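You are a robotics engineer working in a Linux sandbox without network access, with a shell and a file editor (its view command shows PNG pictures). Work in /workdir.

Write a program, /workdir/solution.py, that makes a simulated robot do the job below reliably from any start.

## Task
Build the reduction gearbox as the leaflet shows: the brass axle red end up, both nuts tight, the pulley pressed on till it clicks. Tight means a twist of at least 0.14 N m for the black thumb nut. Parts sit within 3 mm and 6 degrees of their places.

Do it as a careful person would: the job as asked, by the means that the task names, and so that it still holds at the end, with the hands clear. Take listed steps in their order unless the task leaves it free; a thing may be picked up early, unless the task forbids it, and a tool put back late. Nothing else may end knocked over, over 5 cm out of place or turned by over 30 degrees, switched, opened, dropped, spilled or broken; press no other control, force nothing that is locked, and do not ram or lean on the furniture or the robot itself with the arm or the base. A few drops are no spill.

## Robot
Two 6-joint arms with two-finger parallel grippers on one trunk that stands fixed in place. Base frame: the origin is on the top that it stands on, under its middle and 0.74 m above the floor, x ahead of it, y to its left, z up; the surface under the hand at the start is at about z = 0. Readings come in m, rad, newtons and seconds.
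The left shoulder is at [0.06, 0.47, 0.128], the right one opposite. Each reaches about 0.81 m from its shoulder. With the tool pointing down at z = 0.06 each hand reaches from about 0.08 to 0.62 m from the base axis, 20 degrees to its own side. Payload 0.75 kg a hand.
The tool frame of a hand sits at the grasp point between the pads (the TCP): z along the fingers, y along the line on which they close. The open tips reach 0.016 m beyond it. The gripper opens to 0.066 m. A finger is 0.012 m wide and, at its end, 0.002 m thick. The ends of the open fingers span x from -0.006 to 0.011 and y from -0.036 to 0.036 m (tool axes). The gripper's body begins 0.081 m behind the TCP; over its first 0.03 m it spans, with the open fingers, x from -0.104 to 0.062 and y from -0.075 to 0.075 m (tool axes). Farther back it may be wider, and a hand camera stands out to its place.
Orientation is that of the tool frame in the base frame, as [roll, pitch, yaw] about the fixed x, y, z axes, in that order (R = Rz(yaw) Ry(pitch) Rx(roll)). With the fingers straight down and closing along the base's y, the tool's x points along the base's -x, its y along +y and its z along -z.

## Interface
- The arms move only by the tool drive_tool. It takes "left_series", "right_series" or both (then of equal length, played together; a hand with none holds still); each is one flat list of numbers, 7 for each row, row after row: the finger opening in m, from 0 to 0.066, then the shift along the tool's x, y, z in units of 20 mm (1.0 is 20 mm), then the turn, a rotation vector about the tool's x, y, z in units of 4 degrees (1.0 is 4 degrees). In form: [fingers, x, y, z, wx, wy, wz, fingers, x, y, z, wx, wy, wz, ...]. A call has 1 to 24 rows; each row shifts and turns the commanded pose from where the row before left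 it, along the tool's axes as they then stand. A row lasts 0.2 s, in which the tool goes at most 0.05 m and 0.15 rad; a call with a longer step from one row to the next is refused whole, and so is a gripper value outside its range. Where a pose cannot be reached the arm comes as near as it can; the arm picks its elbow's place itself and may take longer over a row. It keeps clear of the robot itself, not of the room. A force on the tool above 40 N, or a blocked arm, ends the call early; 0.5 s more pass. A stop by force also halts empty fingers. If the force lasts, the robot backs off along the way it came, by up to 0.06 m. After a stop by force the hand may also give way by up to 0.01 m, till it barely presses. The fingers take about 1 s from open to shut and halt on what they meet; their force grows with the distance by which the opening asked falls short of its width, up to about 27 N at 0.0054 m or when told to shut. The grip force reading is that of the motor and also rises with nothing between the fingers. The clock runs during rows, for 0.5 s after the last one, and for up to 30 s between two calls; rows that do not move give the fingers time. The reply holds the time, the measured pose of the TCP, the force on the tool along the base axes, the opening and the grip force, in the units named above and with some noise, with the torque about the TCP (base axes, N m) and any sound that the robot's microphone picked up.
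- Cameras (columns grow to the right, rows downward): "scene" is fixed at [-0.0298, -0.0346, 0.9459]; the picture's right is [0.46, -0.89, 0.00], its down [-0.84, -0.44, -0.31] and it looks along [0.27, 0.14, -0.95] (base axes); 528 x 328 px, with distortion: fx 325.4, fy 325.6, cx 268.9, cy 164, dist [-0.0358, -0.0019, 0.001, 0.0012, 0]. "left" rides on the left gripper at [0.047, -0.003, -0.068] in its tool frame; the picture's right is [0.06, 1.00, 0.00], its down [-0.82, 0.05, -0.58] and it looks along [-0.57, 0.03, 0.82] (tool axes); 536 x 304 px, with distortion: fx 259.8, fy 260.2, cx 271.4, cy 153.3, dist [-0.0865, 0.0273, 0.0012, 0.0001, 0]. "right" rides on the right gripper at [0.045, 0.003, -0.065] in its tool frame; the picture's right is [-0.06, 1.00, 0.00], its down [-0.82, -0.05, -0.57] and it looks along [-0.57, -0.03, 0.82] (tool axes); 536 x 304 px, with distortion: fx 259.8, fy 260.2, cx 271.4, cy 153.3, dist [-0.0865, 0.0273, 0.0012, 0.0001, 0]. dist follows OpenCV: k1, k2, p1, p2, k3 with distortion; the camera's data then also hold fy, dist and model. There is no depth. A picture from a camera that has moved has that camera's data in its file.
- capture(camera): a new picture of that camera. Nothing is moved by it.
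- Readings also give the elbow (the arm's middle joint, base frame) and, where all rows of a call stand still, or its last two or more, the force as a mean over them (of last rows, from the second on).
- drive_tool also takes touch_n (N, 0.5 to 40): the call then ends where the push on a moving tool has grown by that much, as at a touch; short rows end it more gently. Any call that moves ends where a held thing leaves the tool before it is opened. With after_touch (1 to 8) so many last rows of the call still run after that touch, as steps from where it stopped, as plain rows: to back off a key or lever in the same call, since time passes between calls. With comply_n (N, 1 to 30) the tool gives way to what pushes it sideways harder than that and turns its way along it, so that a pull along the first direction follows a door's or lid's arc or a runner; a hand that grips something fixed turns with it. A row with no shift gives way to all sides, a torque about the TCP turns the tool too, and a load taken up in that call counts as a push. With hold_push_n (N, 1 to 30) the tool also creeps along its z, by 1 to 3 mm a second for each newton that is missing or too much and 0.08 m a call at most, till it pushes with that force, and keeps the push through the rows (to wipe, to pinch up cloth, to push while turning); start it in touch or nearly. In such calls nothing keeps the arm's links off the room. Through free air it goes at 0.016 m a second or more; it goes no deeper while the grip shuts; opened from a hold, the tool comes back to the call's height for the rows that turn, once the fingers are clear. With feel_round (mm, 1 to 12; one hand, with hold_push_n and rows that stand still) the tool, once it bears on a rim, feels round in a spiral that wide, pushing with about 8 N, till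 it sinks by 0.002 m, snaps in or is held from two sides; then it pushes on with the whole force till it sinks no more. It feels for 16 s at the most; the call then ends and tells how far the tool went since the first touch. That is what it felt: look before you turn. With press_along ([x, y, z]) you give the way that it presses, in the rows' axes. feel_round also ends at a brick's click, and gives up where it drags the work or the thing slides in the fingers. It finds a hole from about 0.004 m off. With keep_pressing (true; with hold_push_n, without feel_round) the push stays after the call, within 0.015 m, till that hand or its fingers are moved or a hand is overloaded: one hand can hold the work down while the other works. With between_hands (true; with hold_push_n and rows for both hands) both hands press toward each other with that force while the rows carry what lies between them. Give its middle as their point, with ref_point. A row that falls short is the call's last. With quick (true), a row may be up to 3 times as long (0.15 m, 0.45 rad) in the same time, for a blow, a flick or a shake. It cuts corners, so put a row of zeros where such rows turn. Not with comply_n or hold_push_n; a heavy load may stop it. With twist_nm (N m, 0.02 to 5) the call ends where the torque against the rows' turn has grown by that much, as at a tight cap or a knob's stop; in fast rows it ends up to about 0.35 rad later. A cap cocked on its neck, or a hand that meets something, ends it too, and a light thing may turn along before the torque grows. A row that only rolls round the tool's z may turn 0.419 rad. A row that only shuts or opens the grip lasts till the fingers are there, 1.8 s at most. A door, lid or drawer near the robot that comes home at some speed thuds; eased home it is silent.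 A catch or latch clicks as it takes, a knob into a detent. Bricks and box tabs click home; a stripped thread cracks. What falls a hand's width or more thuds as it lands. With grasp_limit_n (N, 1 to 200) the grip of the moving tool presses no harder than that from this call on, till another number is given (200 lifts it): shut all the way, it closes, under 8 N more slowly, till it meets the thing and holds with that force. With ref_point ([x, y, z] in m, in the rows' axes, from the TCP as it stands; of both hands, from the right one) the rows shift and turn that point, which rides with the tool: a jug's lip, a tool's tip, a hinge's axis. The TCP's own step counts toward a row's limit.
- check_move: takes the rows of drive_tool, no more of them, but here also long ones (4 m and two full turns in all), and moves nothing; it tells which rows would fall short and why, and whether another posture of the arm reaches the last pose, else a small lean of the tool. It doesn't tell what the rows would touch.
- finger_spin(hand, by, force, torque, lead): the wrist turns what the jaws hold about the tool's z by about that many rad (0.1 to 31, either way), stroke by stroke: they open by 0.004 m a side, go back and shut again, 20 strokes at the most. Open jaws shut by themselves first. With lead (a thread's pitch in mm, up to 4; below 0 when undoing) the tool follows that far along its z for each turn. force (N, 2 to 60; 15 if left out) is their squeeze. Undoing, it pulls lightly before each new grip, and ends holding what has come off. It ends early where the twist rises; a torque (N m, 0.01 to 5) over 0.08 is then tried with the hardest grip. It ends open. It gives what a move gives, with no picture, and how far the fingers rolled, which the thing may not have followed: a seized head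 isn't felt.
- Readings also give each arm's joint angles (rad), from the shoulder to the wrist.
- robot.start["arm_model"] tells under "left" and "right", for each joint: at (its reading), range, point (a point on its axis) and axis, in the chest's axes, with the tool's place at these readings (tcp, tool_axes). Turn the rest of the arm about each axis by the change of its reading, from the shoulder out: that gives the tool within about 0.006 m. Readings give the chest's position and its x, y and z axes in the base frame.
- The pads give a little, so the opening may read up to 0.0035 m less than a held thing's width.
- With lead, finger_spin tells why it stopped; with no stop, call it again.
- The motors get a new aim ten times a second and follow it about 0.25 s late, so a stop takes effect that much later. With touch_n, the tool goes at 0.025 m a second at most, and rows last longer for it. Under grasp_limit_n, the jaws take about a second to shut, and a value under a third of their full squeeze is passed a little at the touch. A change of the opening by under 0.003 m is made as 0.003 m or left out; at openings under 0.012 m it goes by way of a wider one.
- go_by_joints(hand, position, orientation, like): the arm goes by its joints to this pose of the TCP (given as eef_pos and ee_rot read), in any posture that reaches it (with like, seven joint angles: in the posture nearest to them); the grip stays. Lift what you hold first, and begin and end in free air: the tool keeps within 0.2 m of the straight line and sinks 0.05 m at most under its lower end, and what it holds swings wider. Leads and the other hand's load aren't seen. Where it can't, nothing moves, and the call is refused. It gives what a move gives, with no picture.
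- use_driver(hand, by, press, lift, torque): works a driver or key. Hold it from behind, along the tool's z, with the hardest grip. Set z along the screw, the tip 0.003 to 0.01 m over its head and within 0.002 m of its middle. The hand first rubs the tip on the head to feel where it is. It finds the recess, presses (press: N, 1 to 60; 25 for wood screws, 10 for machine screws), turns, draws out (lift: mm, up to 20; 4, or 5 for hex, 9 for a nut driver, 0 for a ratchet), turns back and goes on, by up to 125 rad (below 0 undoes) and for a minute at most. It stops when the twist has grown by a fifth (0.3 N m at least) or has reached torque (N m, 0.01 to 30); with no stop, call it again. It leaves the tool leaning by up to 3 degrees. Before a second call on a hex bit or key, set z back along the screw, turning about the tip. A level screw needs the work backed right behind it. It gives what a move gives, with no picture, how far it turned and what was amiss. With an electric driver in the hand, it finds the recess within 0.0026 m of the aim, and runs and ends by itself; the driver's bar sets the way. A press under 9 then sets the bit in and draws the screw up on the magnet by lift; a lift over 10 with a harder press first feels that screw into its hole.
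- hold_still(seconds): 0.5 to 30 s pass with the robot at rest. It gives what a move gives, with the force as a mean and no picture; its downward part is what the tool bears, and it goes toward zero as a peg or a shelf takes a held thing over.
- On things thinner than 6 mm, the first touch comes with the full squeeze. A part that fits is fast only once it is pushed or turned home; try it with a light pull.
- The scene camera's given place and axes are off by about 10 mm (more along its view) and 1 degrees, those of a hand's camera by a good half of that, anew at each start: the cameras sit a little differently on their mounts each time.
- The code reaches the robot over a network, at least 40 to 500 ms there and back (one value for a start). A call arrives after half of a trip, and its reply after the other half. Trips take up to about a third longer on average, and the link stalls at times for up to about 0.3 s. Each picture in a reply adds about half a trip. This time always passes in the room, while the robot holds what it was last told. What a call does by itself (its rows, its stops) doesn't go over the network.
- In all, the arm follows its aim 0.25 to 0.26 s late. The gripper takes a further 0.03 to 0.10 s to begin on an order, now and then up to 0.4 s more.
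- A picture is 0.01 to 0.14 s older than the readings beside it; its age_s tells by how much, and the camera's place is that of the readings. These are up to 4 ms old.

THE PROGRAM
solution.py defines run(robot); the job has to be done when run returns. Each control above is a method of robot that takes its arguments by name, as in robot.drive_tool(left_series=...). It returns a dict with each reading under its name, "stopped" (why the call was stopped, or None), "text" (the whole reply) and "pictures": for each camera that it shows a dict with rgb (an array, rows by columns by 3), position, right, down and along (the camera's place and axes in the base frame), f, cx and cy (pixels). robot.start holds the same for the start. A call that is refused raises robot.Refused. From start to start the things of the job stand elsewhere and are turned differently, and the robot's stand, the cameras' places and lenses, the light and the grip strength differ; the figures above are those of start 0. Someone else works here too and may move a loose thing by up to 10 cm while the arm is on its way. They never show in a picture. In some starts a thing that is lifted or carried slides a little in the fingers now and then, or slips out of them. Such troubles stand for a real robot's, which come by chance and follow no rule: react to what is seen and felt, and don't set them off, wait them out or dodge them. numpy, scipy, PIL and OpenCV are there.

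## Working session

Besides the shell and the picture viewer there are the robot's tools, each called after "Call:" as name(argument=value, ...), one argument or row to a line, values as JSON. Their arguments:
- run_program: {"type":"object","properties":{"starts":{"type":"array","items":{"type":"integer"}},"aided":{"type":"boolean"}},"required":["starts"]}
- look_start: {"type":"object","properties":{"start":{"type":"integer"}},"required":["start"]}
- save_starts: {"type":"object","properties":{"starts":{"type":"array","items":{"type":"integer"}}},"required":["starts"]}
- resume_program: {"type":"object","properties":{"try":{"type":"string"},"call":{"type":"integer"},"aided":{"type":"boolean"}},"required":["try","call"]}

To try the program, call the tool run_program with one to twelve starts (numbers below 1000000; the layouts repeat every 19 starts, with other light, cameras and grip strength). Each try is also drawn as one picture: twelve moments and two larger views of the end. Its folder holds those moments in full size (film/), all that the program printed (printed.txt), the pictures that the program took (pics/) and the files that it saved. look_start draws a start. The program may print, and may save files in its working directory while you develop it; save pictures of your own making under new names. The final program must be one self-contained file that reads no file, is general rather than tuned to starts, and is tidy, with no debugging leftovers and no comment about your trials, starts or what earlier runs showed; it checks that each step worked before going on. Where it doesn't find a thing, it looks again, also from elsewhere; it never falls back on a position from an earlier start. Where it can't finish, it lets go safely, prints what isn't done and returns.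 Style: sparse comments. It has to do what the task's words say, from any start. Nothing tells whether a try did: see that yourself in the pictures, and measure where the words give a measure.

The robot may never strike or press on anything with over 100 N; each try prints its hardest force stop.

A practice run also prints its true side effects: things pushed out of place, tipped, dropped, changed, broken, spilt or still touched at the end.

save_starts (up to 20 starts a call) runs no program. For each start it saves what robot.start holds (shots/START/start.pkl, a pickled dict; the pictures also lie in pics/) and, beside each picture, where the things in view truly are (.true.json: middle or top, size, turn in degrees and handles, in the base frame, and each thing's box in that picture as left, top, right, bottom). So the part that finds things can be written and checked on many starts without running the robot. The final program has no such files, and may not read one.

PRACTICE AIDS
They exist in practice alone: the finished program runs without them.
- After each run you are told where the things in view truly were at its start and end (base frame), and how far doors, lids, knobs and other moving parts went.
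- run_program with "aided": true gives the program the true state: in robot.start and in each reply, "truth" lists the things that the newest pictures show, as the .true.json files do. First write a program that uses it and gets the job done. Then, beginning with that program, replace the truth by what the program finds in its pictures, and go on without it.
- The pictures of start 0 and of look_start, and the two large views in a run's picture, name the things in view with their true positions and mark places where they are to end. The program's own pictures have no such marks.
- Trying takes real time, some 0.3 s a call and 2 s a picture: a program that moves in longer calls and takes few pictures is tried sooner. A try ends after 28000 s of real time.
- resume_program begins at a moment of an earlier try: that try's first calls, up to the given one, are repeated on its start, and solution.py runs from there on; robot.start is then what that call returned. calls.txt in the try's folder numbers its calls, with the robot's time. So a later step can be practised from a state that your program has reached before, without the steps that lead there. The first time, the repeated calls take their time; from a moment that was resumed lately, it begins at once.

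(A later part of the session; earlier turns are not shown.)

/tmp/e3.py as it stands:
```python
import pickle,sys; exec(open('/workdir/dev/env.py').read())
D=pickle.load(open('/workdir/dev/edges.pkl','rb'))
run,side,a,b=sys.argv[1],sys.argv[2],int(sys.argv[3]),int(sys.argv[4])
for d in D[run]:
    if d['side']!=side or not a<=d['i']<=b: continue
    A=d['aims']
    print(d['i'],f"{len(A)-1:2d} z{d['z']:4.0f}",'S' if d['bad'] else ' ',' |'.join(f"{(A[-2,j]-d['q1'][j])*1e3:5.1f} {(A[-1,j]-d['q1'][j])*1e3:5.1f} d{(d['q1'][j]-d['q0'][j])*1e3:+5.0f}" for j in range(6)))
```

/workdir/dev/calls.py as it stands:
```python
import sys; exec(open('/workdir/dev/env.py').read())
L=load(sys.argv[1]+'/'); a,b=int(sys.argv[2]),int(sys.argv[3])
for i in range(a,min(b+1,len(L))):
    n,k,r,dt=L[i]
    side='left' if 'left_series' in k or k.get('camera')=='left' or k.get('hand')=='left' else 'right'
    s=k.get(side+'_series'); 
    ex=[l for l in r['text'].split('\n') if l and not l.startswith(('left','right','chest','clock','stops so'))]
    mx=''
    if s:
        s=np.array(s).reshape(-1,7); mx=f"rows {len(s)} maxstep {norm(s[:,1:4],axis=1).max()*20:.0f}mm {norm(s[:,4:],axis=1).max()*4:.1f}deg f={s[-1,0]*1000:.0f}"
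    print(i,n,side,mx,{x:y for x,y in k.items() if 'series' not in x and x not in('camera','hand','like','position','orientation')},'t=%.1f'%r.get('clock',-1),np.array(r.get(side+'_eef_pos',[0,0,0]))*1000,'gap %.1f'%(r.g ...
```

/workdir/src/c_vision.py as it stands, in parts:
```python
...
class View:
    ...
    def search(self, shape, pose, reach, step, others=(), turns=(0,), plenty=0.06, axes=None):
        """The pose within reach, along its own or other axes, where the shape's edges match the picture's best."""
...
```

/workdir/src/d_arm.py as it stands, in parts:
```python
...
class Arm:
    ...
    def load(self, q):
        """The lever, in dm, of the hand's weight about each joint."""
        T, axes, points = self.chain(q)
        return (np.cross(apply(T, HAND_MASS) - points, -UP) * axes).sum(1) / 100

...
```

```bash
cd /workdir && cat > /tmp/f2.py <<'E'
import pickle,numpy as np,sys
np.set_printoptions(suppress=True,linewidth=200,precision=1)
O=pickle.load(open(sys.argv[1],'rb'))
for key in dict.fromkeys((o[0],o[1]) for o in O):
    R=[o for o in O if (o[0],o[1])==key]; e=np.array([(o[5]-o[4])*1e3 for o in R]); e-=e.mean(0)
    print(key,'lag1',np.round([(e[1:,j]*e[:-1,j]).mean()/e[:,j].var() for j in range(6)],2).tolist(),'lag4',np.round([(e[4:,j]*e[:-4,j]).mean()/e[:,j].var() for j in range(6)],2).tolist(),'corr14',round(np.corrcoef(e[:,1],e[:,4])[0,1],2))
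for o in O[:40]: print(o[2],(o[4]-o[3])*1e3,(o[5]-o[4])*1e3,o[6])
E
python /tmp/f2.py runs/030_start4/fine.pkl
```

```text
('left', (330, 40, 0, 150)) lag1 [0.33, 0.35, 0.13, 0.14, 0.53, 0.31] lag4 [0.16, 0.29, 0.08, 0.08, 0.4, 0.24] corr14 -0.17
('left', (500, 50, 8, 160)) lag1 [0.21, 0.54, 0.41, -0.07, 0.3, 0.27] lag4 [0.0, 0.31, 0.4, 0.04, -0.09, 0.11] corr14 0.21
('right', (330, 40, 0, 150)) lag1 [-0.29, 0.47, 0.7, 0.24, 0.2, 0.28] lag4 [-0.14, 0.51, 0.63, 0.22, 0.1, 0.02] corr14 0.16
('right', (500, 50, 8, 160)) lag1 [-0.36, 0.37, 0.5, 0.27, 0.27, 0.49] lag4 [0.33, 0.2, 0.25, 0.33, -0.09, 0.51] corr14 0.05
A [ 0.   2.2  0.   4.9  3.7 -1.3] [ 0.1 -2.5  0.4 -2.8 -3.3  3.3] [ 0.1 -0.8  0.7]
B [ 0.   0.4  0.  -0.2 -7.1 -2.4] [-0.6  1.6  0.6  1.9 -0.2 -0.6] [ 0.   0.3 -0.7]
C [ 0.  -2.9  0.  -1.1  1.4 -0.2] [ 0.2  0.3  0.2  1.2 -3.4  5.2] [ 0.8 -0.2 -0.1]
D [ 0.  -0.3  0.  -5.1 14.3 -3.9] [ 0.2  1.1  0.5 -0.8  1.6  1.9] [-0.5  0.2 -0.5]
E [ 0.  -0.1  0.   3.6 -5.1 -2.5] [-0.2 -0.4  1.7  0.3  0.2  0.5] [-0.4  0.4 -0.4]
F [ 0.  -1.7  0.  -5.8 -9.3  0.9] [ 0.4 -2.4  1.9  4.  -3.6  1.1] [0.8 0.6 0.2]
G [ 0.  -1.3  0.  -5.6  4.8 -0.3] [-0.5 -1.6  3.5  0.2 -7.5 -1.7] [ 0.4 -0.5 -0.4]
H [ 0.  -2.8  0.   3.6  3.9  0.1] [ 0.9  3.2  0.4 -0.1 -5.9  3.9] [ 1.1 -0.6 -1.2]
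A [ 0.  -0.9  0.   7.4  0.5 -5.1] [-0.4  0.3  1.5  1.4 -5.5  1.1] [ 0.7 -0.4 -0.5]
B [  0.   -4.2   0.  -12.9   5.6   1.8] [ 0.5 -3.1  0.1 -0.8 -2.4  0.2] [ 0.4 -0.3  1. ]
C [ 0.   5.1  0.   1.7 -0.6  0.1] [ 0.4  0.7  1.2  1.4 -1.3  1.9] [ 0.2  0.4 -0.6]
D [ 0.  -3.5  0.   5.6  1.3 -3.5] [ 0.7 -0.1  0.2 -0.2 -3.5 -0.5] [ 0.7 -0.3 -0. ]
E [ 0.   2.7  0.  -8.4 10.   3.6] [-0.7  0.9  0.5  3.  -8.1  0.4] [ 1.5 -0.7 -0.4]
F [ 0.  -3.8  0.  -0.6  8.1 -1.8] [ 0.6 -0.6  2.3 -1.1 -7.7 -0.2] [ 0.8 -0.7 -0.5]
G [ 0.  -1.3  0.   0.8 -4.1  1. ] [ 0.3  1.2  0.1  1.4 -4.8 -4. ] [ 1.1 -0.4 -0.4]
H [ 0.  -0.8  0.   0.   7.7  3.9] [-0.3  1.1  0.2 -0.2 -0.8  2.1] [-0.  -0.2 -0.4]
A [ 0.  -0.9  0.   0.7  6.8 -2.6] [ 0.4  0.4  0.3  0.5 -1.4  2.6] [ 0.3  0.  -0.2]
B [  0.   -1.3   0.   -2.1 -11.   -1.7] [ 0.2 -1.2  0.4  2.2 -3.1  0.7] [0.8 0.1 0.3]
C [ 0.   0.5  0.  -9.1  7.7  1.5] [-0.8  0.9 -0.8  0.6 -0.8 -3.5] [ 0.2 -0.4 -0.1]
D [ 0.   2.1  0.  15.2  1.8 -1.9] [ 0.3  0.5  0.8  1.9 -0.1 -0.1] [ 0.2  0.5 -0.4]
E [  0.   -2.2   0.  -16.9  -2.4   4.6] [-0.   0.7 -0.3 -0.1 -0.9  0.4] [ 0.2 -0.2 -0.2]
F [ 0.   1.7  0.  13.   3.8 -4. ] [ 1.9  1.3 -0.2  1.  -5.4  3. ] [ 1.5 -0.2 -0.3]
G [  0.   -4.3   0.  -10.6   9.2   1.6] [ 0.6  2.4  0.2 -2.1 -1.2  1.4] [-0.  -0.3 -0.8]
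H [  0.   -0.4   0.    2.7 -10.9  -0.9] [-0.1  4.3 -0.2 -0.7  3.9  0.9] [-0.8  0.4 -1.4]
A [ 0.  -4.8  0.   3.1 -0.6 -1.7] [ 0.5  2.8  0.2  0.6 -4.2  1.7] [ 0.9 -0.3 -1. ]
B [ 0.  -5.   0.  -6.5 15.1  0.4] [-0.6 -0.8 -0.8 -0.8 -3.1 -0.4] [ 0.5 -0.9  0.5]
C [ 0.   3.1  0.  11.2 -2.3 -3. ] [ 0.6  6.3  0.6 -0.8 -5.5  3. ] [ 0.8 -0.7 -2.3]
D [ 0.  -4.1  0.  -6.5  9.6 -0.4] [ 0.5  2.8 -0.3 -0.3 -3.2  2.4] [ 0.7 -0.4 -0.8]
E [ 0.  -6.1  0.  -2.8 -8.4 -1. ] [-0.2  2.1  0.8 -0.3 -2.   3. ] [ 0.1 -0.2 -0.9]
F [ 0.   0.2  0.  -2.1 10.4 -2.6] [-0.1  3.6 -0.8 -0.   1.2  2.6] [-0.1 -0.  -1. ]
G [ 0.  -3.4  0.   2.8 -7.2 -3.5] [ 2.   6.7 -1.2 -2.8 -0.5  8.5] [ 0.4 -0.2 -1.9]
H [ 0.  -5.9  0.  -5.5 10.  -4.2] [ 0.6  6.5  0.3 -3.2 -3.1  4.2] [ 0.1 -0.7 -2.2]
A [ 0.  -6.5  0.   7.1  4.8 -4.7] [ 0.9  4.6 -0.1 -3.8 -3.4  4.7] [ 0.3 -0.9 -1.5]
B [ 0.  -4.9  0.   8.  -2.7 -4.9] [ 0.7  0.2  0.4  2.3 -3.   0.9] [ 0.9  0.2 -0.2]
C [ 0.  -2.9  0.  -2.3  0.8 -0.3] [ 1.1  1.4 -0.1 -1.2 -6.1  6.3] [ 1.1 -0.8 -0.4]
D [ 0.   2.4  0.  -6.  10.8 -3.2] [-0.1  2.4  0.4 -0.  -2.8  1.2] [ 0.4 -0.3 -0.9]
E [ 0.  -3.1  0.   2.6 -7.1 -1.9] [ 1.9  3.4 -0.1 -2.1  1.8  1.9] [-0.2  0.4 -1.1]
F [ 0.  -6.3  0.  -8.9  8.2  3. ] [ 2.3  3.3 -0.8 -1.  -2.9  6. ] [ 1.  -0.1 -0.8]
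G [ 0.  -0.2  0.   1.6 -3.6 -3.8] [ 3.   3.5 -0.1 -2.2 -5.1  1.8] [ 1.2 -0.3 -1.1]
H [ 0.  -4.   0.   1.  12.7  1.4] [ 1.7  6.3  0.1 -2.6 -4.4  3.6] [ 0.7 -0.6 -2.1]
```

```bash
cd /workdir && python /tmp/e3.py 028_start4 right 744 846 | cut -c1-150; python dev/calls.py 028_start4 756 756 | cut -c1-900
```

```text
744  1 z  96     5.4   5.4 d   -0 |  1.9   1.9 d   -0 | -4.7  -4.7 d   +0 | -2.0  -2.0 d   -0 |  6.1   6.1 d   +2 | 18.3  18.3 d  -12
745 15 z  95     6.3   6.3 d   -1 |  1.6   1.6 d   +0 | -5.9  -5.9 d   +1 | -3.5  -3.5 d   +2 |  7.6   7.6 d   -2 |-350.3  36.3 d+5782
746  1 z  95     6.3   6.3 d   -0 |  1.6   1.6 d   +0 | -5.9  -5.9 d   -0 | -5.5  -5.5 d   +2 |  7.6   7.6 d   -0 | 32.3  32.3 d   +4
747 15 z  96     5.6   5.6 d   +1 |  1.6   1.6 d   -0 | -4.9  -4.9 d   -1 |  0.1   0.1 d   -6 |  5.7   5.7 d   +2 |393.6   7.3 d-5769
749  3 z  95     5.0   5.0 d   +0 |  4.0   4.0 d   -1 |  1.9  -4.9 d   +4 |  1.3  -2.9 d   +5 |  1.9   4.8 d   -7 | 23.5  23.5 d   -7
750  1 z  95     6.0   6.0 d   -1 |  3.0   3.0 d   +1 | -4.0  -4.0 d   -1 | -3.4  -3.4 d   +0 |  1.6   1.6 d   +3 | 23.5  23.5 d   +0
751 15 z  94     6.3   6.3 d   -0 |  2.2   2.2 d   +1 | -5.2  -5.2 d   +1 | -3.3  -3.3 d   -0 |  3.5   3.5 d   -2 |-342.2  44.5 d+5779
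752  1 z  94     6.2   6.2 d   +0 |  1.8   1.8 d   +0 | -4.3  -4.3 d   -1 | -5.3  -5.3 d   +2 |  2.9   2.9 d   +1 | 33.5  33.5 d  +11
753 15 z  94     6.5   6.5 d   -0 |  1.3   1.3 d   +0 | -3.5  -3.5 d   -1 | -5.2  -5.2 d   -0 |  4.7   4.7 d   -2 |402.7  15.5 d-5790
755  1 z  94     6.0   6.0 d   +1 |  1.3   1.3 d   +0 | -3.4  -3.4 d   -0 | -1.4  -1.4 d   -4 |  4.8   4.8 d   -0 | 22.5  22.5 d   -7
756 15 z  93 S  22.7  22.7 d  -17 |  3.7   3.7 d   -2 |-12.0 -12.0 d   +9 | 13.5  13.5 d  -15 |-17.1 -17.1 d  +22 |3372.8 3759.5 d+2063
757  1 z  93     0.6   0.6 d   -1 |  0.2   0.2 d   -0 |  0.0   0.0 d   -0 | -2.7  -2.7 d   +3 |  1.4   1.4 d   -1 |  1.0   1.0 d   -1
758  6 z  95    11.2  11.2 d  -11 |  0.6   0.6 d   -0 |  8.0   8.0 d   -8 |  2.1   2.1 d   -5 | 27.5  27.5 d  -26 |331.5 -14.0 d-2058
760  1 z  95    11.3  11.3 d   -0 |  0.2   0.2 d   +0 |  8.5   8.5 d   -0 |  2.1   2.1 d   -0 | 27.5  27.5 d   -0 | -7.0  -7.0 d   -7
761  7 z 128     2.4   2.4 d   +3 |-12.4  -1.6 d  -34 | -9.3  -2.4 d  -70 | -4.4  -4.4 d   +3 |  7.6   4.3 d +107 |  3.5   6.9 d   +9
763  1 z 126     4.2   4.2 d   +1 | -4.2  -4.2 d   +0 | -6.1  -6.1 d   +1 | -0.0  -0.0 d   -2 |  5.7   5.7 d   -2 |  2.3   2.3 d  +10
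764 24 z 131    -4.8   3.8 d +200 |-16.2 -19.6 d  -99 |-11.7  -7.9 d +128 |  6.8  -1.3 d -182 |  1.4   0.3 d  -64 |-119.9   6.9 d+3058
765 13 z 136     4.0  -3.3 d  +87 |-18.4  -8.2 d  -30 | -6.7 -13.8 d  +32 | -5.7  -1.9 d  -77 | -0.8   2.6 d   -1 |  4.3   0.9 d+1271
767 24 z 124     0.5  -6.5 d -175 | -8.8  -5.4 d  +77 |-14.4 -18.6 d  -81 | -5.0   2.8 d +194 |  0.0   2.8 d  +37 |122.0  -6.3 d-3061
768 13 z 123    -5.4   0.7 d  -69 | -2.5 -14.5 d  +35 |-19.9 -14.2 d  -44 |  2.3  -1.5 d  +75 |  5.5   1.6 d  +31 | -2.0   0.2 d-1287
769  3 z 120     0.2   0.2 d   +0 |-18.8  -8.3 d   -1 | -2.7  -9.1 d  +12 |  0.4   0.4 d   -2 |  0.6   4.1 d  -33 | -5.2  -1.8 d   -2
770  1 z 119     0.3   0.3 d   -0 | -8.5  -8.5 d   +0 |-11.6 -11.6 d   +2 | -1.6  -1.6 d   +2 |  7.6   7.6 d   -3 | -1.8  -1.8 d   +0
771  1 z 119    -0.2  -0.2 d   +0 | -8.6  -8.6 d   +0 |-11.9 -11.9 d   +0 |  1.2   1.2 d   -3 |  0.4   0.4 d   +7 |  6.2  -4.8 d   -8
773  1 z 119    -0.2  -0.2 d   +0 | -9.3  -9.3 d   +1 |-11.1 -11.1 d   -1 |  1.2   1.2 d   +0 |  0.4   0.4 d   +0 | -2.8  -2.8 d   -2
774  4 z 127     1.2   1.2 d   -0 |-18.5  -7.6 d  -10 |-25.1 -18.3 d  -14 |  0.6   0.6 d   -2 |  6.3   3.0 d  +33 |  5.2   5.2 d   +0
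776  1 z 127     0.5   0.5 d   -0 | -7.5  -7.5 d   +0 | -9.9  -9.9 d   -0 |  0.2   0.2 d   -0 |  1.9   1.9 d   -1 |  5.3   5.3 d   +0
777 24 z 136    -0.1   7.8 d +178 |-20.2 -23.0 d  -85 | -5.9  -2.9 d  +91 |  3.1  -5.0 d -183 | -0.7  -1.6 d  -56 |-119.3  10.5 d+3114
778 13 z 141     4.1  -2.0 d  +84 |-20.5 -10.0 d  -25 | -6.5 -13.6 d  +30 | -3.2   0.7 d  -84 | -2.1   1.3 d   -2 |  5.2   0.6 d+1303
780 24 z 130     1.1  -6.2 d -185 | -7.5  -3.9 d  +69 |-13.1 -16.9 d  -77 | -5.6   2.3 d +199 |  1.2   3.4 d  +21 |118.4 -11.6 d-3108
781 13 z 126    -7.4  -1.7 d  -70 | -6.3 -17.8 d  +42 |-16.5 -10.1 d  -43 |  5.2   1.6 d  +73 |  5.8   2.1 d  +27 | -4.0  -0.2 d-1307
782  3 z 120    -8.1  -2.3 d   -0 |-12.3 -12.3 d   +1 | -2.0  -8.2 d  +20 |  6.6   2.7 d   -0 | -1.5   2.2 d  -32 | -2.0   2.3 d   -4
783  1 z 120    -2.2  -2.2 d   -0 |-11.9 -11.9 d   -0 | -9.4  -9.4 d   +1 |  2.7   2.7 d   -0 |  4.5   4.5 d   -2 |  2.3   2.3 d   +0
784  1 z 120    -2.2  -2.2 d   +0 |-11.9 -11.9 d   +0 | -9.4  -9.4 d   +0 |  2.7   2.7 d   +0 |  4.5   4.5 d   +0 |  2.3   3.3 d   +0
786  6 z  92    -6.5  -0.4 d   -5 | -4.3 -14.4 d  +33 | -6.9 -13.3 d  +53 |  5.0   0.8 d   +7 |  4.0   7.6 d  -87 | -5.3  -1.1 d   -3
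787  1 z  92    -0.8  -0.8 d   +0 |-14.2 -14.2 d   -0 |-13.2 -13.2 d   -0 | -1.4  -1.4 d   +2 |  4.6   4.6 d   +3 | -1.1  -1.1 d   +0
788 15 z  91 S  11.9  11.9 d  -13 |-13.5 -13.5 d   -1 |-17.9 -17.9 d   +5 | 11.0  11.0 d  -12 |-13.1 -13.1 d  +18 |3499.3 3885.9 d+1913
789  1 z  91     0.5   0.5 d   -0 |  0.0   0.0 d   -0 |  0.0   0.0 d   -0 | -1.8  -1.8 d   +2 |  2.0   2.0 d   -2 | 16.0  16.0 d  -16
790  5 z  94    -3.3  -3.3 d   +4 |  0.2   0.2 d   -0 |  9.5   9.5 d  -10 | -5.1  -5.1 d   +3 |  8.6   8.6 d   -7 |383.6   5.0 d-1882
792  3 z  96     7.9   2.1 d   +7 |-13.9 -13.9 d   -2 |  3.4  -2.4 d   -5 | -2.7  -6.7 d  +12 | -1.3   1.5 d   -4 | 23.8  19.2 d  -10
793  3 z  96     0.0   0.0 d   +1 |  2.4  -7.5 d   -0 | -5.9  -5.9 d   -1 | -2.6   0.3 d   -5 |  7.8   4.4 d   +8 | 23.5  17.6 d   +0
794  3 z  96     1.0   1.0 d   -0 |  4.3  -6.7 d   +3 | -3.1  -3.1 d   -4 | -0.6  -3.0 d   +4 |  4.7   1.2 d   +6 | 29.6  22.5 d   +0
795  3 z  96     0.5   0.5 d   +0 |  5.8  -5.9 d   +4 | -2.2  -2.2 d   -5 | -3.0  -3.0 d   +0 |  3.6   0.5 d   +5 | 26.8  18.8 d   +7
796  1 z  96    -0.2  -0.2 d   +1 | -5.1  -5.1 d   -1 | -2.6  -2.6 d   +0 |  0.6   0.6 d   -4 |  1.8   1.8 d   -1 | 18.8  18.8 d   +0
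797 17 z  96     3.3   3.3 d   -3 | -5.6  -5.6 d   +1 | -1.3  -1.3 d   -1 |  5.9   5.9 d   -5 |  7.9   7.9 d   -6 |  0.1  24.8 d +414
798  1 z  96     3.8   3.8 d   -1 | -5.3  -5.3 d   -0 | -1.0  -1.0 d   -0 | -3.9  -3.9 d  +10 |  4.3   4.3 d   +4 | 23.8  23.8 d   +1
799  2 z  97     2.3   2.3 d   +2 | -5.7  -5.7 d   +0 | -0.0  -0.0 d   -1 | -4.1  -4.1 d   +0 |  6.2   6.2 d   -2 |218.3   6.8 d -406
801  3 z  98     4.1  -2.2 d   +8 |-16.5  -4.3 d   -9 | 11.6   4.6 d   +8 | -4.1  -1.9 d   -8 |  2.2   5.0 d  -19 | 25.3  17.3 d   +7
802  3 z  95    -1.3  -1.3 d   +0 |  9.1  -2.6 d   +8 | -3.1  -3.1 d   -0 | -5.4  -3.3 d   -4 |  2.2  -0.1 d  +23 | 25.9  17.9 d   +5
803  1 z  95    -0.8  -0.8 d   -0 | -2.5  -2.5 d   -0 | -2.5  -2.5 d   -1 | -1.1  -1.1 d   -2 | -1.8  -1.8 d   +2 | 17.9  17.9 d   +0
804 15 z  95 S  22.6  22.6 d  -23 | -3.1  -3.1 d   +1 | -2.1  -2.1 d   -0 | 17.6  17.6 d  -19 |-27.2 -27.2 d  +25 |3619.3 4005.9 d+1812
805  1 z  95     2.6   2.6 d   -3 |  1.1   1.1 d   -1 | -0.7  -0.7 d   +1 | -1.7  -1.7 d   +2 | -2.0  -2.0 d   +2 |  7.0   7.0 d   -7
806  5 z  98    10.7  10.7 d   -8 | -0.4  -0.4 d   +2 | 11.1  11.1 d  -12 |  1.8   1.8 d   -4 | 29.6  29.6 d  -32 |358.8  -8.0 d-1819
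808  5 z  98    42.0  36.1 d   +1 | -9.9   2.2 d  -26 | 13.9   5.8 d  +35 | 19.8  17.5 d   +7 | 19.1  20.9 d  -42 |  9.1   1.1 d  +44
809  3 z  98    47.1  40.0 d   +0 | 16.4   5.4 d   -0 | 18.8   9.6 d   +0 | 25.0  21.5 d   +0 | 26.9  25.7 d   -1 | -2.7   4.1 d   -7
810  3 z  98    52.1  44.1 d   -0 | 20.5   8.4 d   +0 | 24.1  13.9 d   -0 | 28.2  23.5 d   +2 | 31.3  28.9 d   +1 | -3.9   4.1 d   -4
811  3 z  98    56.2  48.2 d   -0 | 25.2  11.9 d   -1 | 28.8  17.4 d   +0 | 30.6  25.6 d   +2 | 36.0  32.4 d   +1 | -4.5   3.5 d   -2
812  1 z  93    -0.3  -0.3 d  +48 | 10.0  10.0 d   +2 |  0.2   0.2 d  +17 |  1.9   1.9 d  +24 | 14.9  14.9 d  +18 |  3.5   3.5 d   +0
813  7 z 124     4.6   4.6 d  +11 | -8.0   6.4 d  -39 |-16.1  -3.3 d  -56 |  0.6   0.6 d  +12 | 14.9  10.1 d +120 | 14.3   6.3 d   +0
815  1 z 113     5.5   5.5 d   +1 | -5.3  -5.3 d   +2 | -6.5  -6.5 d   +4 |  2.0   2.0 d   -0 |  3.6   3.6 d   +3 |  1.1   1.1 d   +4
816  3 z 118     8.3   8.3 d   +7 |-23.1  -8.9 d   +1 |-20.2  -7.6 d  -14 | -1.1  -1.1 d  +14 |  9.8   5.0 d  +64 | 11.9   3.9 d   +3
817 24 z 124    -0.6   6.1 d +171 |-18.8 -21.3 d  -68 | -6.9  -5.2 d  +74 |  8.5  -1.6 d -208 |  3.6   0.7 d  -85 |-120.4   8.7 d+3102
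818 13 z 130     6.8  -1.2 d  +66 |-22.6  -7.1 d  -18 | -2.0 -16.4 d  +13 | -6.9  -1.9 d  -98 | -2.4   1.2 d  -19 |  8.7   0.8 d+1291
820 24 z 118     1.5  -6.1 d -178 |-11.0  -8.5 d  +64 |-10.6 -14.1 d  -61 | -6.4   1.0 d +191 | -1.9  -0.6 d  +14 |118.6  -8.4 d-3045
821 14 z 118    -4.5   2.3 d  -83 | -6.2 -23.4 d  +30 |-15.9  -3.1 d  -42 |  2.3  -2.7 d  +78 |  4.1  -0.7 d  +18 | -7.7  -0.5 d-1398
822  3 z 113    -7.5   0.5 d   -2 |-26.3 -10.4 d   -8 | -0.6 -14.4 d  +27 | -2.4   1.4 d   -8 |  0.2   3.8 d  -37 | -2.7   5.0 d   -7
823  1 z 113     0.2   0.2 d   +0 |-11.0 -11.0 d   +1 |-12.8 -12.8 d   -2 |  1.3   1.3 d   +0 |  3.8   3.8 d   -0 |  0.0   0.0 d   +5
824  1 z 113     0.2   0.2 d   +0 |-11.0 -11.0 d   +0 |-12.8 -12.8 d   +0 |  1.3   1.3 d   +0 |  3.8   3.8 d   +0 |  0.0  -1.0 d   +0
826  6 z  90    -6.3   1.7 d   -9 |  4.3 -12.8 d  +32 |  4.3  -8.1 d  +37 |  0.3   0.3 d   +3 |-10.2  -6.4 d  -75 | -3.4   3.7 d  -12
827  3 z  93     2.8   2.8 d   -0 |-27.8 -11.7 d   -8 | -5.9  -5.9 d   +0 | -6.3  -1.9 d   -2 | -4.1   1.0 d  -18 |  9.9   2.8 d   +5
828  1 z  93     4.4   4.4 d   -2 |-12.0 -12.0 d   +0 | -5.5  -5.5 d   -0 |  0.9   0.9 d   -3 |  0.4   0.4 d   +1 |  2.8   2.8 d   +0
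829 15 z  93 S   6.0   6.0 d   -2 |-12.0 -12.0 d   +0 | -5.1  -5.1 d   -0 |  1.2   1.2 d   -0 |  5.7   5.7 d   -5 |5227.2 5613.8 d +189
830  1 z  93    -0.2  -0.2 d   +0 | -0.2  -0.2 d   +0 |  0.3   0.3 d   -0 | -0.1  -0.1 d   +0 |  0.3   0.3 d   -0 | 14.0  14.0 d  -14
831  1 z  93    -0.2  -0.2 d   +0 | -0.2  -0.2 d   +0 |  0.3   0.3 d   +0 | -0.1  -0.1 d   +0 |  0.3   0.3 d   +0 |182.0  13.0 d -168
833  3 z  96     4.3  -3.7 d   +8 |-10.2 -10.2 d   -0 | -9.9   1.8 d   -9 |  7.7   2.7 d   -0 |  3.9  -1.1 d  +13 | 17.8  17.8 d  -14
834  3 z  95    -0.6  -0.6 d   +0 |  7.8  -8.7 d   +4 | -1.7  -1.7 d   -0 | -2.0   3.0 d  -12 |  0.4  -4.3 d  +12 | 29.2  22.3 d   +7
835  1 z  95    -0.9  -0.9 d   +0 | -8.8  -8.8 d   +0 | -1.1  -1.1 d   -1 |  2.9   2.9 d   +0 | -4.5  -4.5 d   +0 | 22.3  22.3 d   +0
836 17 z  95 S  -0.7  -0.7 d   -0 | -8.4  -8.4 d   -0 | -1.4  -1.4 d   +0 |  3.0   3.0 d   -0 | -2.9  -2.9 d   -2 |295.6 320.3 d +122
837  1 z  95     0.1   0.1 d   -0 | -0.1  -0.1 d   +0 |  0.2   0.2 d   -0 |  0.0   0.0 d   -0 |  0.2   0.2 d   -0 |  3.0   3.0 d   -3
838  1 z  95    -0.1  -0.1 d   +0 | -0.1  -0.1 d   -0 |  0.1   0.1 d   +0 | -0.0  -0.0 d   +0 |  0.1   0.1 d   +0 |115.0   2.0 d -112
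840  1 z  95    -0.7  -0.7 d   +1 | -0.1  -0.1 d   +0 |  0.1   0.1 d   +0 |  0.7   0.7 d   -1 |  0.1   0.1 d   +0 |  7.0   7.0 d   -5
841 17 z  95 S  -1.4  -1.4 d   +1 | -0.1  -0.1 d   +0 |  0.2   0.2 d   -0 |  2.3   2.3 d   -2 | -1.8  -1.8 d   +2 |315.3 340.0 d  +87
842  1 z  95     0.6   0.1 d   -1 | -0.1  -9.8 d   +0 |  0.2  -1.7 d   -0 | -1.7   0.7 d   +2 |  0.1  -2.1 d   -0 |  0.0   7.1 d   +0
843  1 z  95    -0.4  -0.4 d   +1 | -9.4  -9.4 d   -0 | -1.6  -1.6 d   -0 | -0.6  -0.6 d   +1 | -0.2  -0.2 d   -2 |  7.1   7.1 d   +0
844  7 z 143     0.2   0.2 d   -1 | -9.5   7.3 d  -61 | -8.4   2.6 d  -86 | -1.8  -1.8 d   +5 |  3.5  -0.6 d +124 | -0.2   7.8 d   -2
845  1 z 143     0.4   0.4 d   -0 |  7.0   7.0 d   +0 |  1.9   1.9 d   +1 |  0.3   0.3 d   -2 | -0.9  -0.9 d   +0 |  7.8   7.8 d   +0
846 24 z 144     0.1   8.2 d +184 | -8.2  -9.7 d  -71 | -0.9   2.0 d  +99 |  4.1  -4.0 d -185 |  2.7   2.2 d  -55 |-113.6  16.1 d+3112
756 drive_tool right rows 15 maxstep 0mm 22.2deg f=0 {'twist_nm': 0.08} t=1185.5 [ 272.3 -144.3   92.9] gap 13.8 gf 3.4 [1.0, -1.5, 0.1] stopped in row 7 (right hand): the torque grew by the amount asked; the commanded pose is now the measured one ['stopped in row 7 (right hand): the torque grew by the amount asked; the commanded pose is now the measured one']
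```

```bash
cd /workdir && grep -B3 -A5 "TROUBLE the bed is not seen" runs/028_start4/printed.txt | grep -v "^--" | cut -c1-170 | grep -E "bed|deliver" ; grep -B3 -A5 "TROUBLE the bed is not seen" runs/028_start9/printed.txt | cut -c1-170 | grep -E "bed|deliver"; python - <<'E'
import cv2,numpy as np
ims=[cv2.resize(cv2.imread(f'/workdir/runs/028_start4/v{n:04d}.jpg'),(804,456)) for n in (188,352,397,443)]
cv2.imwrite('/tmp/a.png',np.vstack([np.hstack(ims[:2]),np.hstack(ims[2:])]))
E
```

```text
[188] bed 0.84 0.19 [ 0.4  0.8 -0.4  0.   0.1 -0.2] at [278.8 -43.9  -0.4] true [275, -46] foot 0 tilt 0
steel axle: the bed is not seen where it was
[188] TROUBLE the bed is not seen where it was 
[192] bed 0.81 0.75 [-0.2 -0.7 -0.6  0.1 -0.   0. ] at [278.1 -43.6  -0.6] true [275, -46] foot 0 tilt 0
[192] === deliver 0.25 22 [-1.2  0.6  1.2 -0.1  1.   0.3]
[195] bed 0.88 0.23 [ 0.5  0.8 -0.2  0.   0.  -0. ] at [278.8 -44.2  -0.2] true [275, -46] foot 0 tilt 0
[352] bed 0.71 0.11 [ 0.3  0.5  0.4 -0.1 -0.2 -0.2] at [278.5 -44.2   0.4] true [275, -46] foot 0 tilt 0
white gear: the bed is not seen where it was
[352] TROUBLE the bed is not seen where it was 
[356] bed 0.72 0.36 [ 0.3 -0.3 -0.1 -0.   0.1  0. ] at [277.7 -44.1  -0.1] true [275, -46] foot 0 tilt 0
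[356] === deliver 0.19 34 [-1.1  0.6  1.2 -0.1  1.2  0.5]
[359] bed 0.72 0.23 [-0.2  1.2 -0.1  0.1  0.1 -0.1] at [278.9 -44.   -0.1] true [275, -46] foot 0 tilt 0
[397] bed 0.83 0.07 [-0.8 -0.3  0.1 -0.1 -0.1 -0.1] at [278.3 -42.8   0.1] true [275, -46] foot 0 tilt 0
yellow gear: the bed is not seen where it was
[397] TROUBLE the bed is not seen where it was 
[401] bed 0.76 0.28 [-1.5 -1.  -0.7  0.   0.3 -0. ] at [277.7 -42.1  -0.7] true [275, -46] foot 0 tilt 0
[401] === deliver 0.98 43 [-1.2  0.7  1.  -0.   1.3  0.3]
[404] bed 0.70 0.05 [ 1.5  1.3  0.2 -0.  -0.1 -0.2] at [278.8 -43.7   0.2] true [275, -46] foot 0 tilt 0
[443] bed 0.84 0.02 [ 1.1  0.9  0.4  0.  -0.1 -0.5] at [279.4 -44.8   0.4] true [275, -46] foot 0 tilt 0
green gear: the bed is not seen where it was
[443] TROUBLE the bed is not seen where it was 
[447] bed 0.79 0.23 [-0.2 -0.7 -0.3  0.1  0.2 -0. ] at [278.  -43.3  -0.3] true [275, -46] foot 0 tilt 0
[447] === deliver 1.58 52 [-1.2  0.7  1.   0.1  1.2 -0.2]
[449] bed 0.71 0.02 [ 1.   1.2  0.4  0.1 -0.1 -0.4] at [279.1 -44.3   0.4] true [275, -46] foot 0 tilt 0
[510] bed 0.57 0.16 [-0.5  0.8 -0.2 -0.2  0.2 -0.4] at [197.4  76.7  -0.2] true [199, 77] foot 0 tilt 0
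green gear: the bed is not seen where it was
[510] TROUBLE the bed is not seen where it was 
[514] bed 0.68 0.67 [-0.  -0.3  0.1  0.1  0.3  0.5] at [197.   76.6   0.1] true [199, 77] foot 0 tilt 0
[514] === deliver 0.00 52 [-1.3  0.4  1.5  0.   1.2  0.3]
[516] bed 0.52 0.15 [ 0.4  0.7  0.2 -0.2  0.  -1.4] at [197.8  76.5   0.2] true [199, 77] foot 0 tilt 0
```

View /tmp/a.png

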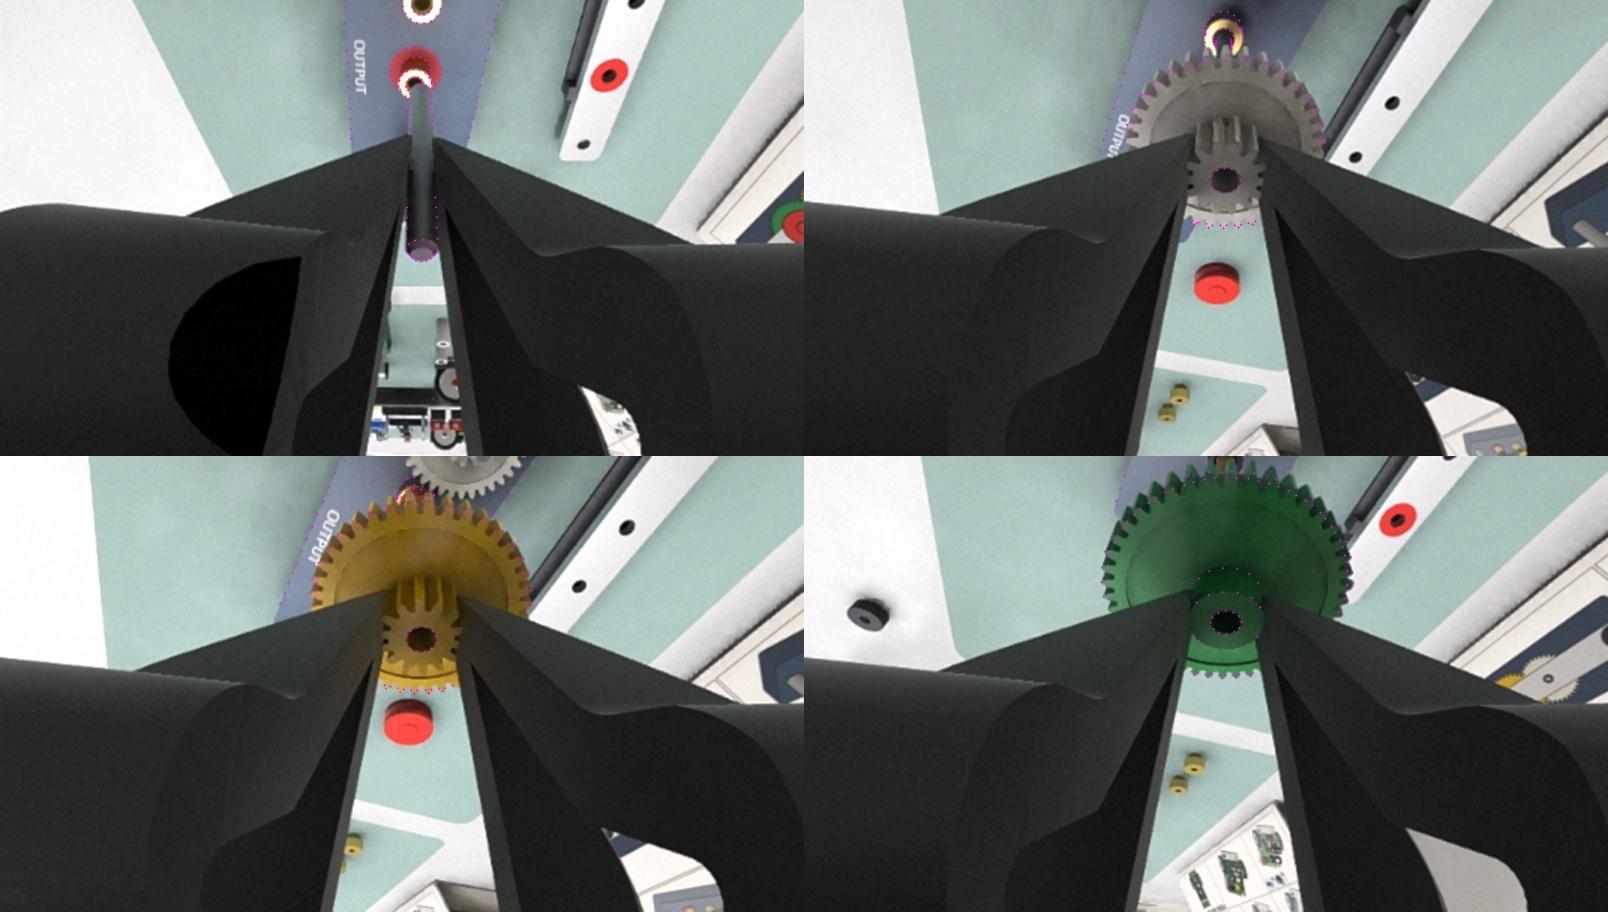

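```bash
cd /workdir && cat > dev/stat.py <<'E'
import sys,re,glob
for f in sorted(glob.glob(f'/workdir/runs/{sys.argv[1]}_start*/printed.txt')):
    out=[];cur=None
    for l in open(f):
        m=re.search(r"=== plan Step\(kind='([a-z ]+)'",l)
        if m: kind=m.group(1)
        if '=== deliver' in l: cur=dict(k=kind,as_=[],seen=[],b=0,w=0); out.append(cur)
        if cur is None: continue
        m=re.search(r'\] hover (\[[^\]]*\])',l)
        if m and (not cur['as_'] or cur['as_'][-1]!=m.group(1)): cur['as_'].append(m.group(1))
        m=re.search(r'\] bed ([\d.]+) ([\d.]+)',l)
        if m and not cur['as_']: cur['seen'].append(float(m.group(2)))
        m=re.search(r'bear (\d+) ([\d.]+)',l)
        if m: cur['b']+=1; cur['w']+=float(m.group(2))>0
    print(f.split('/')[-2],' '.join(f"{c['k'][:2]}{c['k'].split()[-1][:2]}:{len(c['as_'])}/w{c['w']}/s{c['seen'][-1] if c['seen'] else 0:.1f}" for c in out if c['as_']))
E
python dev/stat.py 028
```

```text
028_start0 momo:1/w0/s0.3 stax:1/w0/s0.5 stax:1/w1/s0.4 brax:1/w0/s0.9 loco:1/w0/s0.4 shco:1/w0/s0.9 whge:1/w0/s0.3 yege:1/w0/s0.5 grge:1/w0/s0.7 brpl:1/w3/s0.1 thnu:1/w1/s0.3 thnu:5/w6/s0.5 pupu:1/w0/s0.5
028_start2 
028_start4 momo:1/w0/s0.4 stax:1/w0/s0.2 stax:1/w0/s0.2 brax:1/w0/s0.2 loco:1/w0/s0.6 shco:1/w0/s0.3 whge:1/w0/s0.3 yege:1/w1/s0.1 grge:1/w0/s0.0 brpl:1/w0/s0.0 thnu:1/w1/s0.2 thnu:1/w1/s0.3 pupu:1/w0/s0.5
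028_start9 momo:1/w0/s0.6 stax:1/w1/s0.4 stax:1/w0/s0.4 brax:1/w0/s0.3 loco:1/w0/s0.5 shco:1/w0/s0.5 whge:1/w4/s0.4 yege:1/w0/s0.3 grge:1/w0/s0.1 brpl:1/w5/s0.1 thnu:1/w1/s0.2 thnu:1/w1/s0.4 pupu:1/w0/s0.3
```

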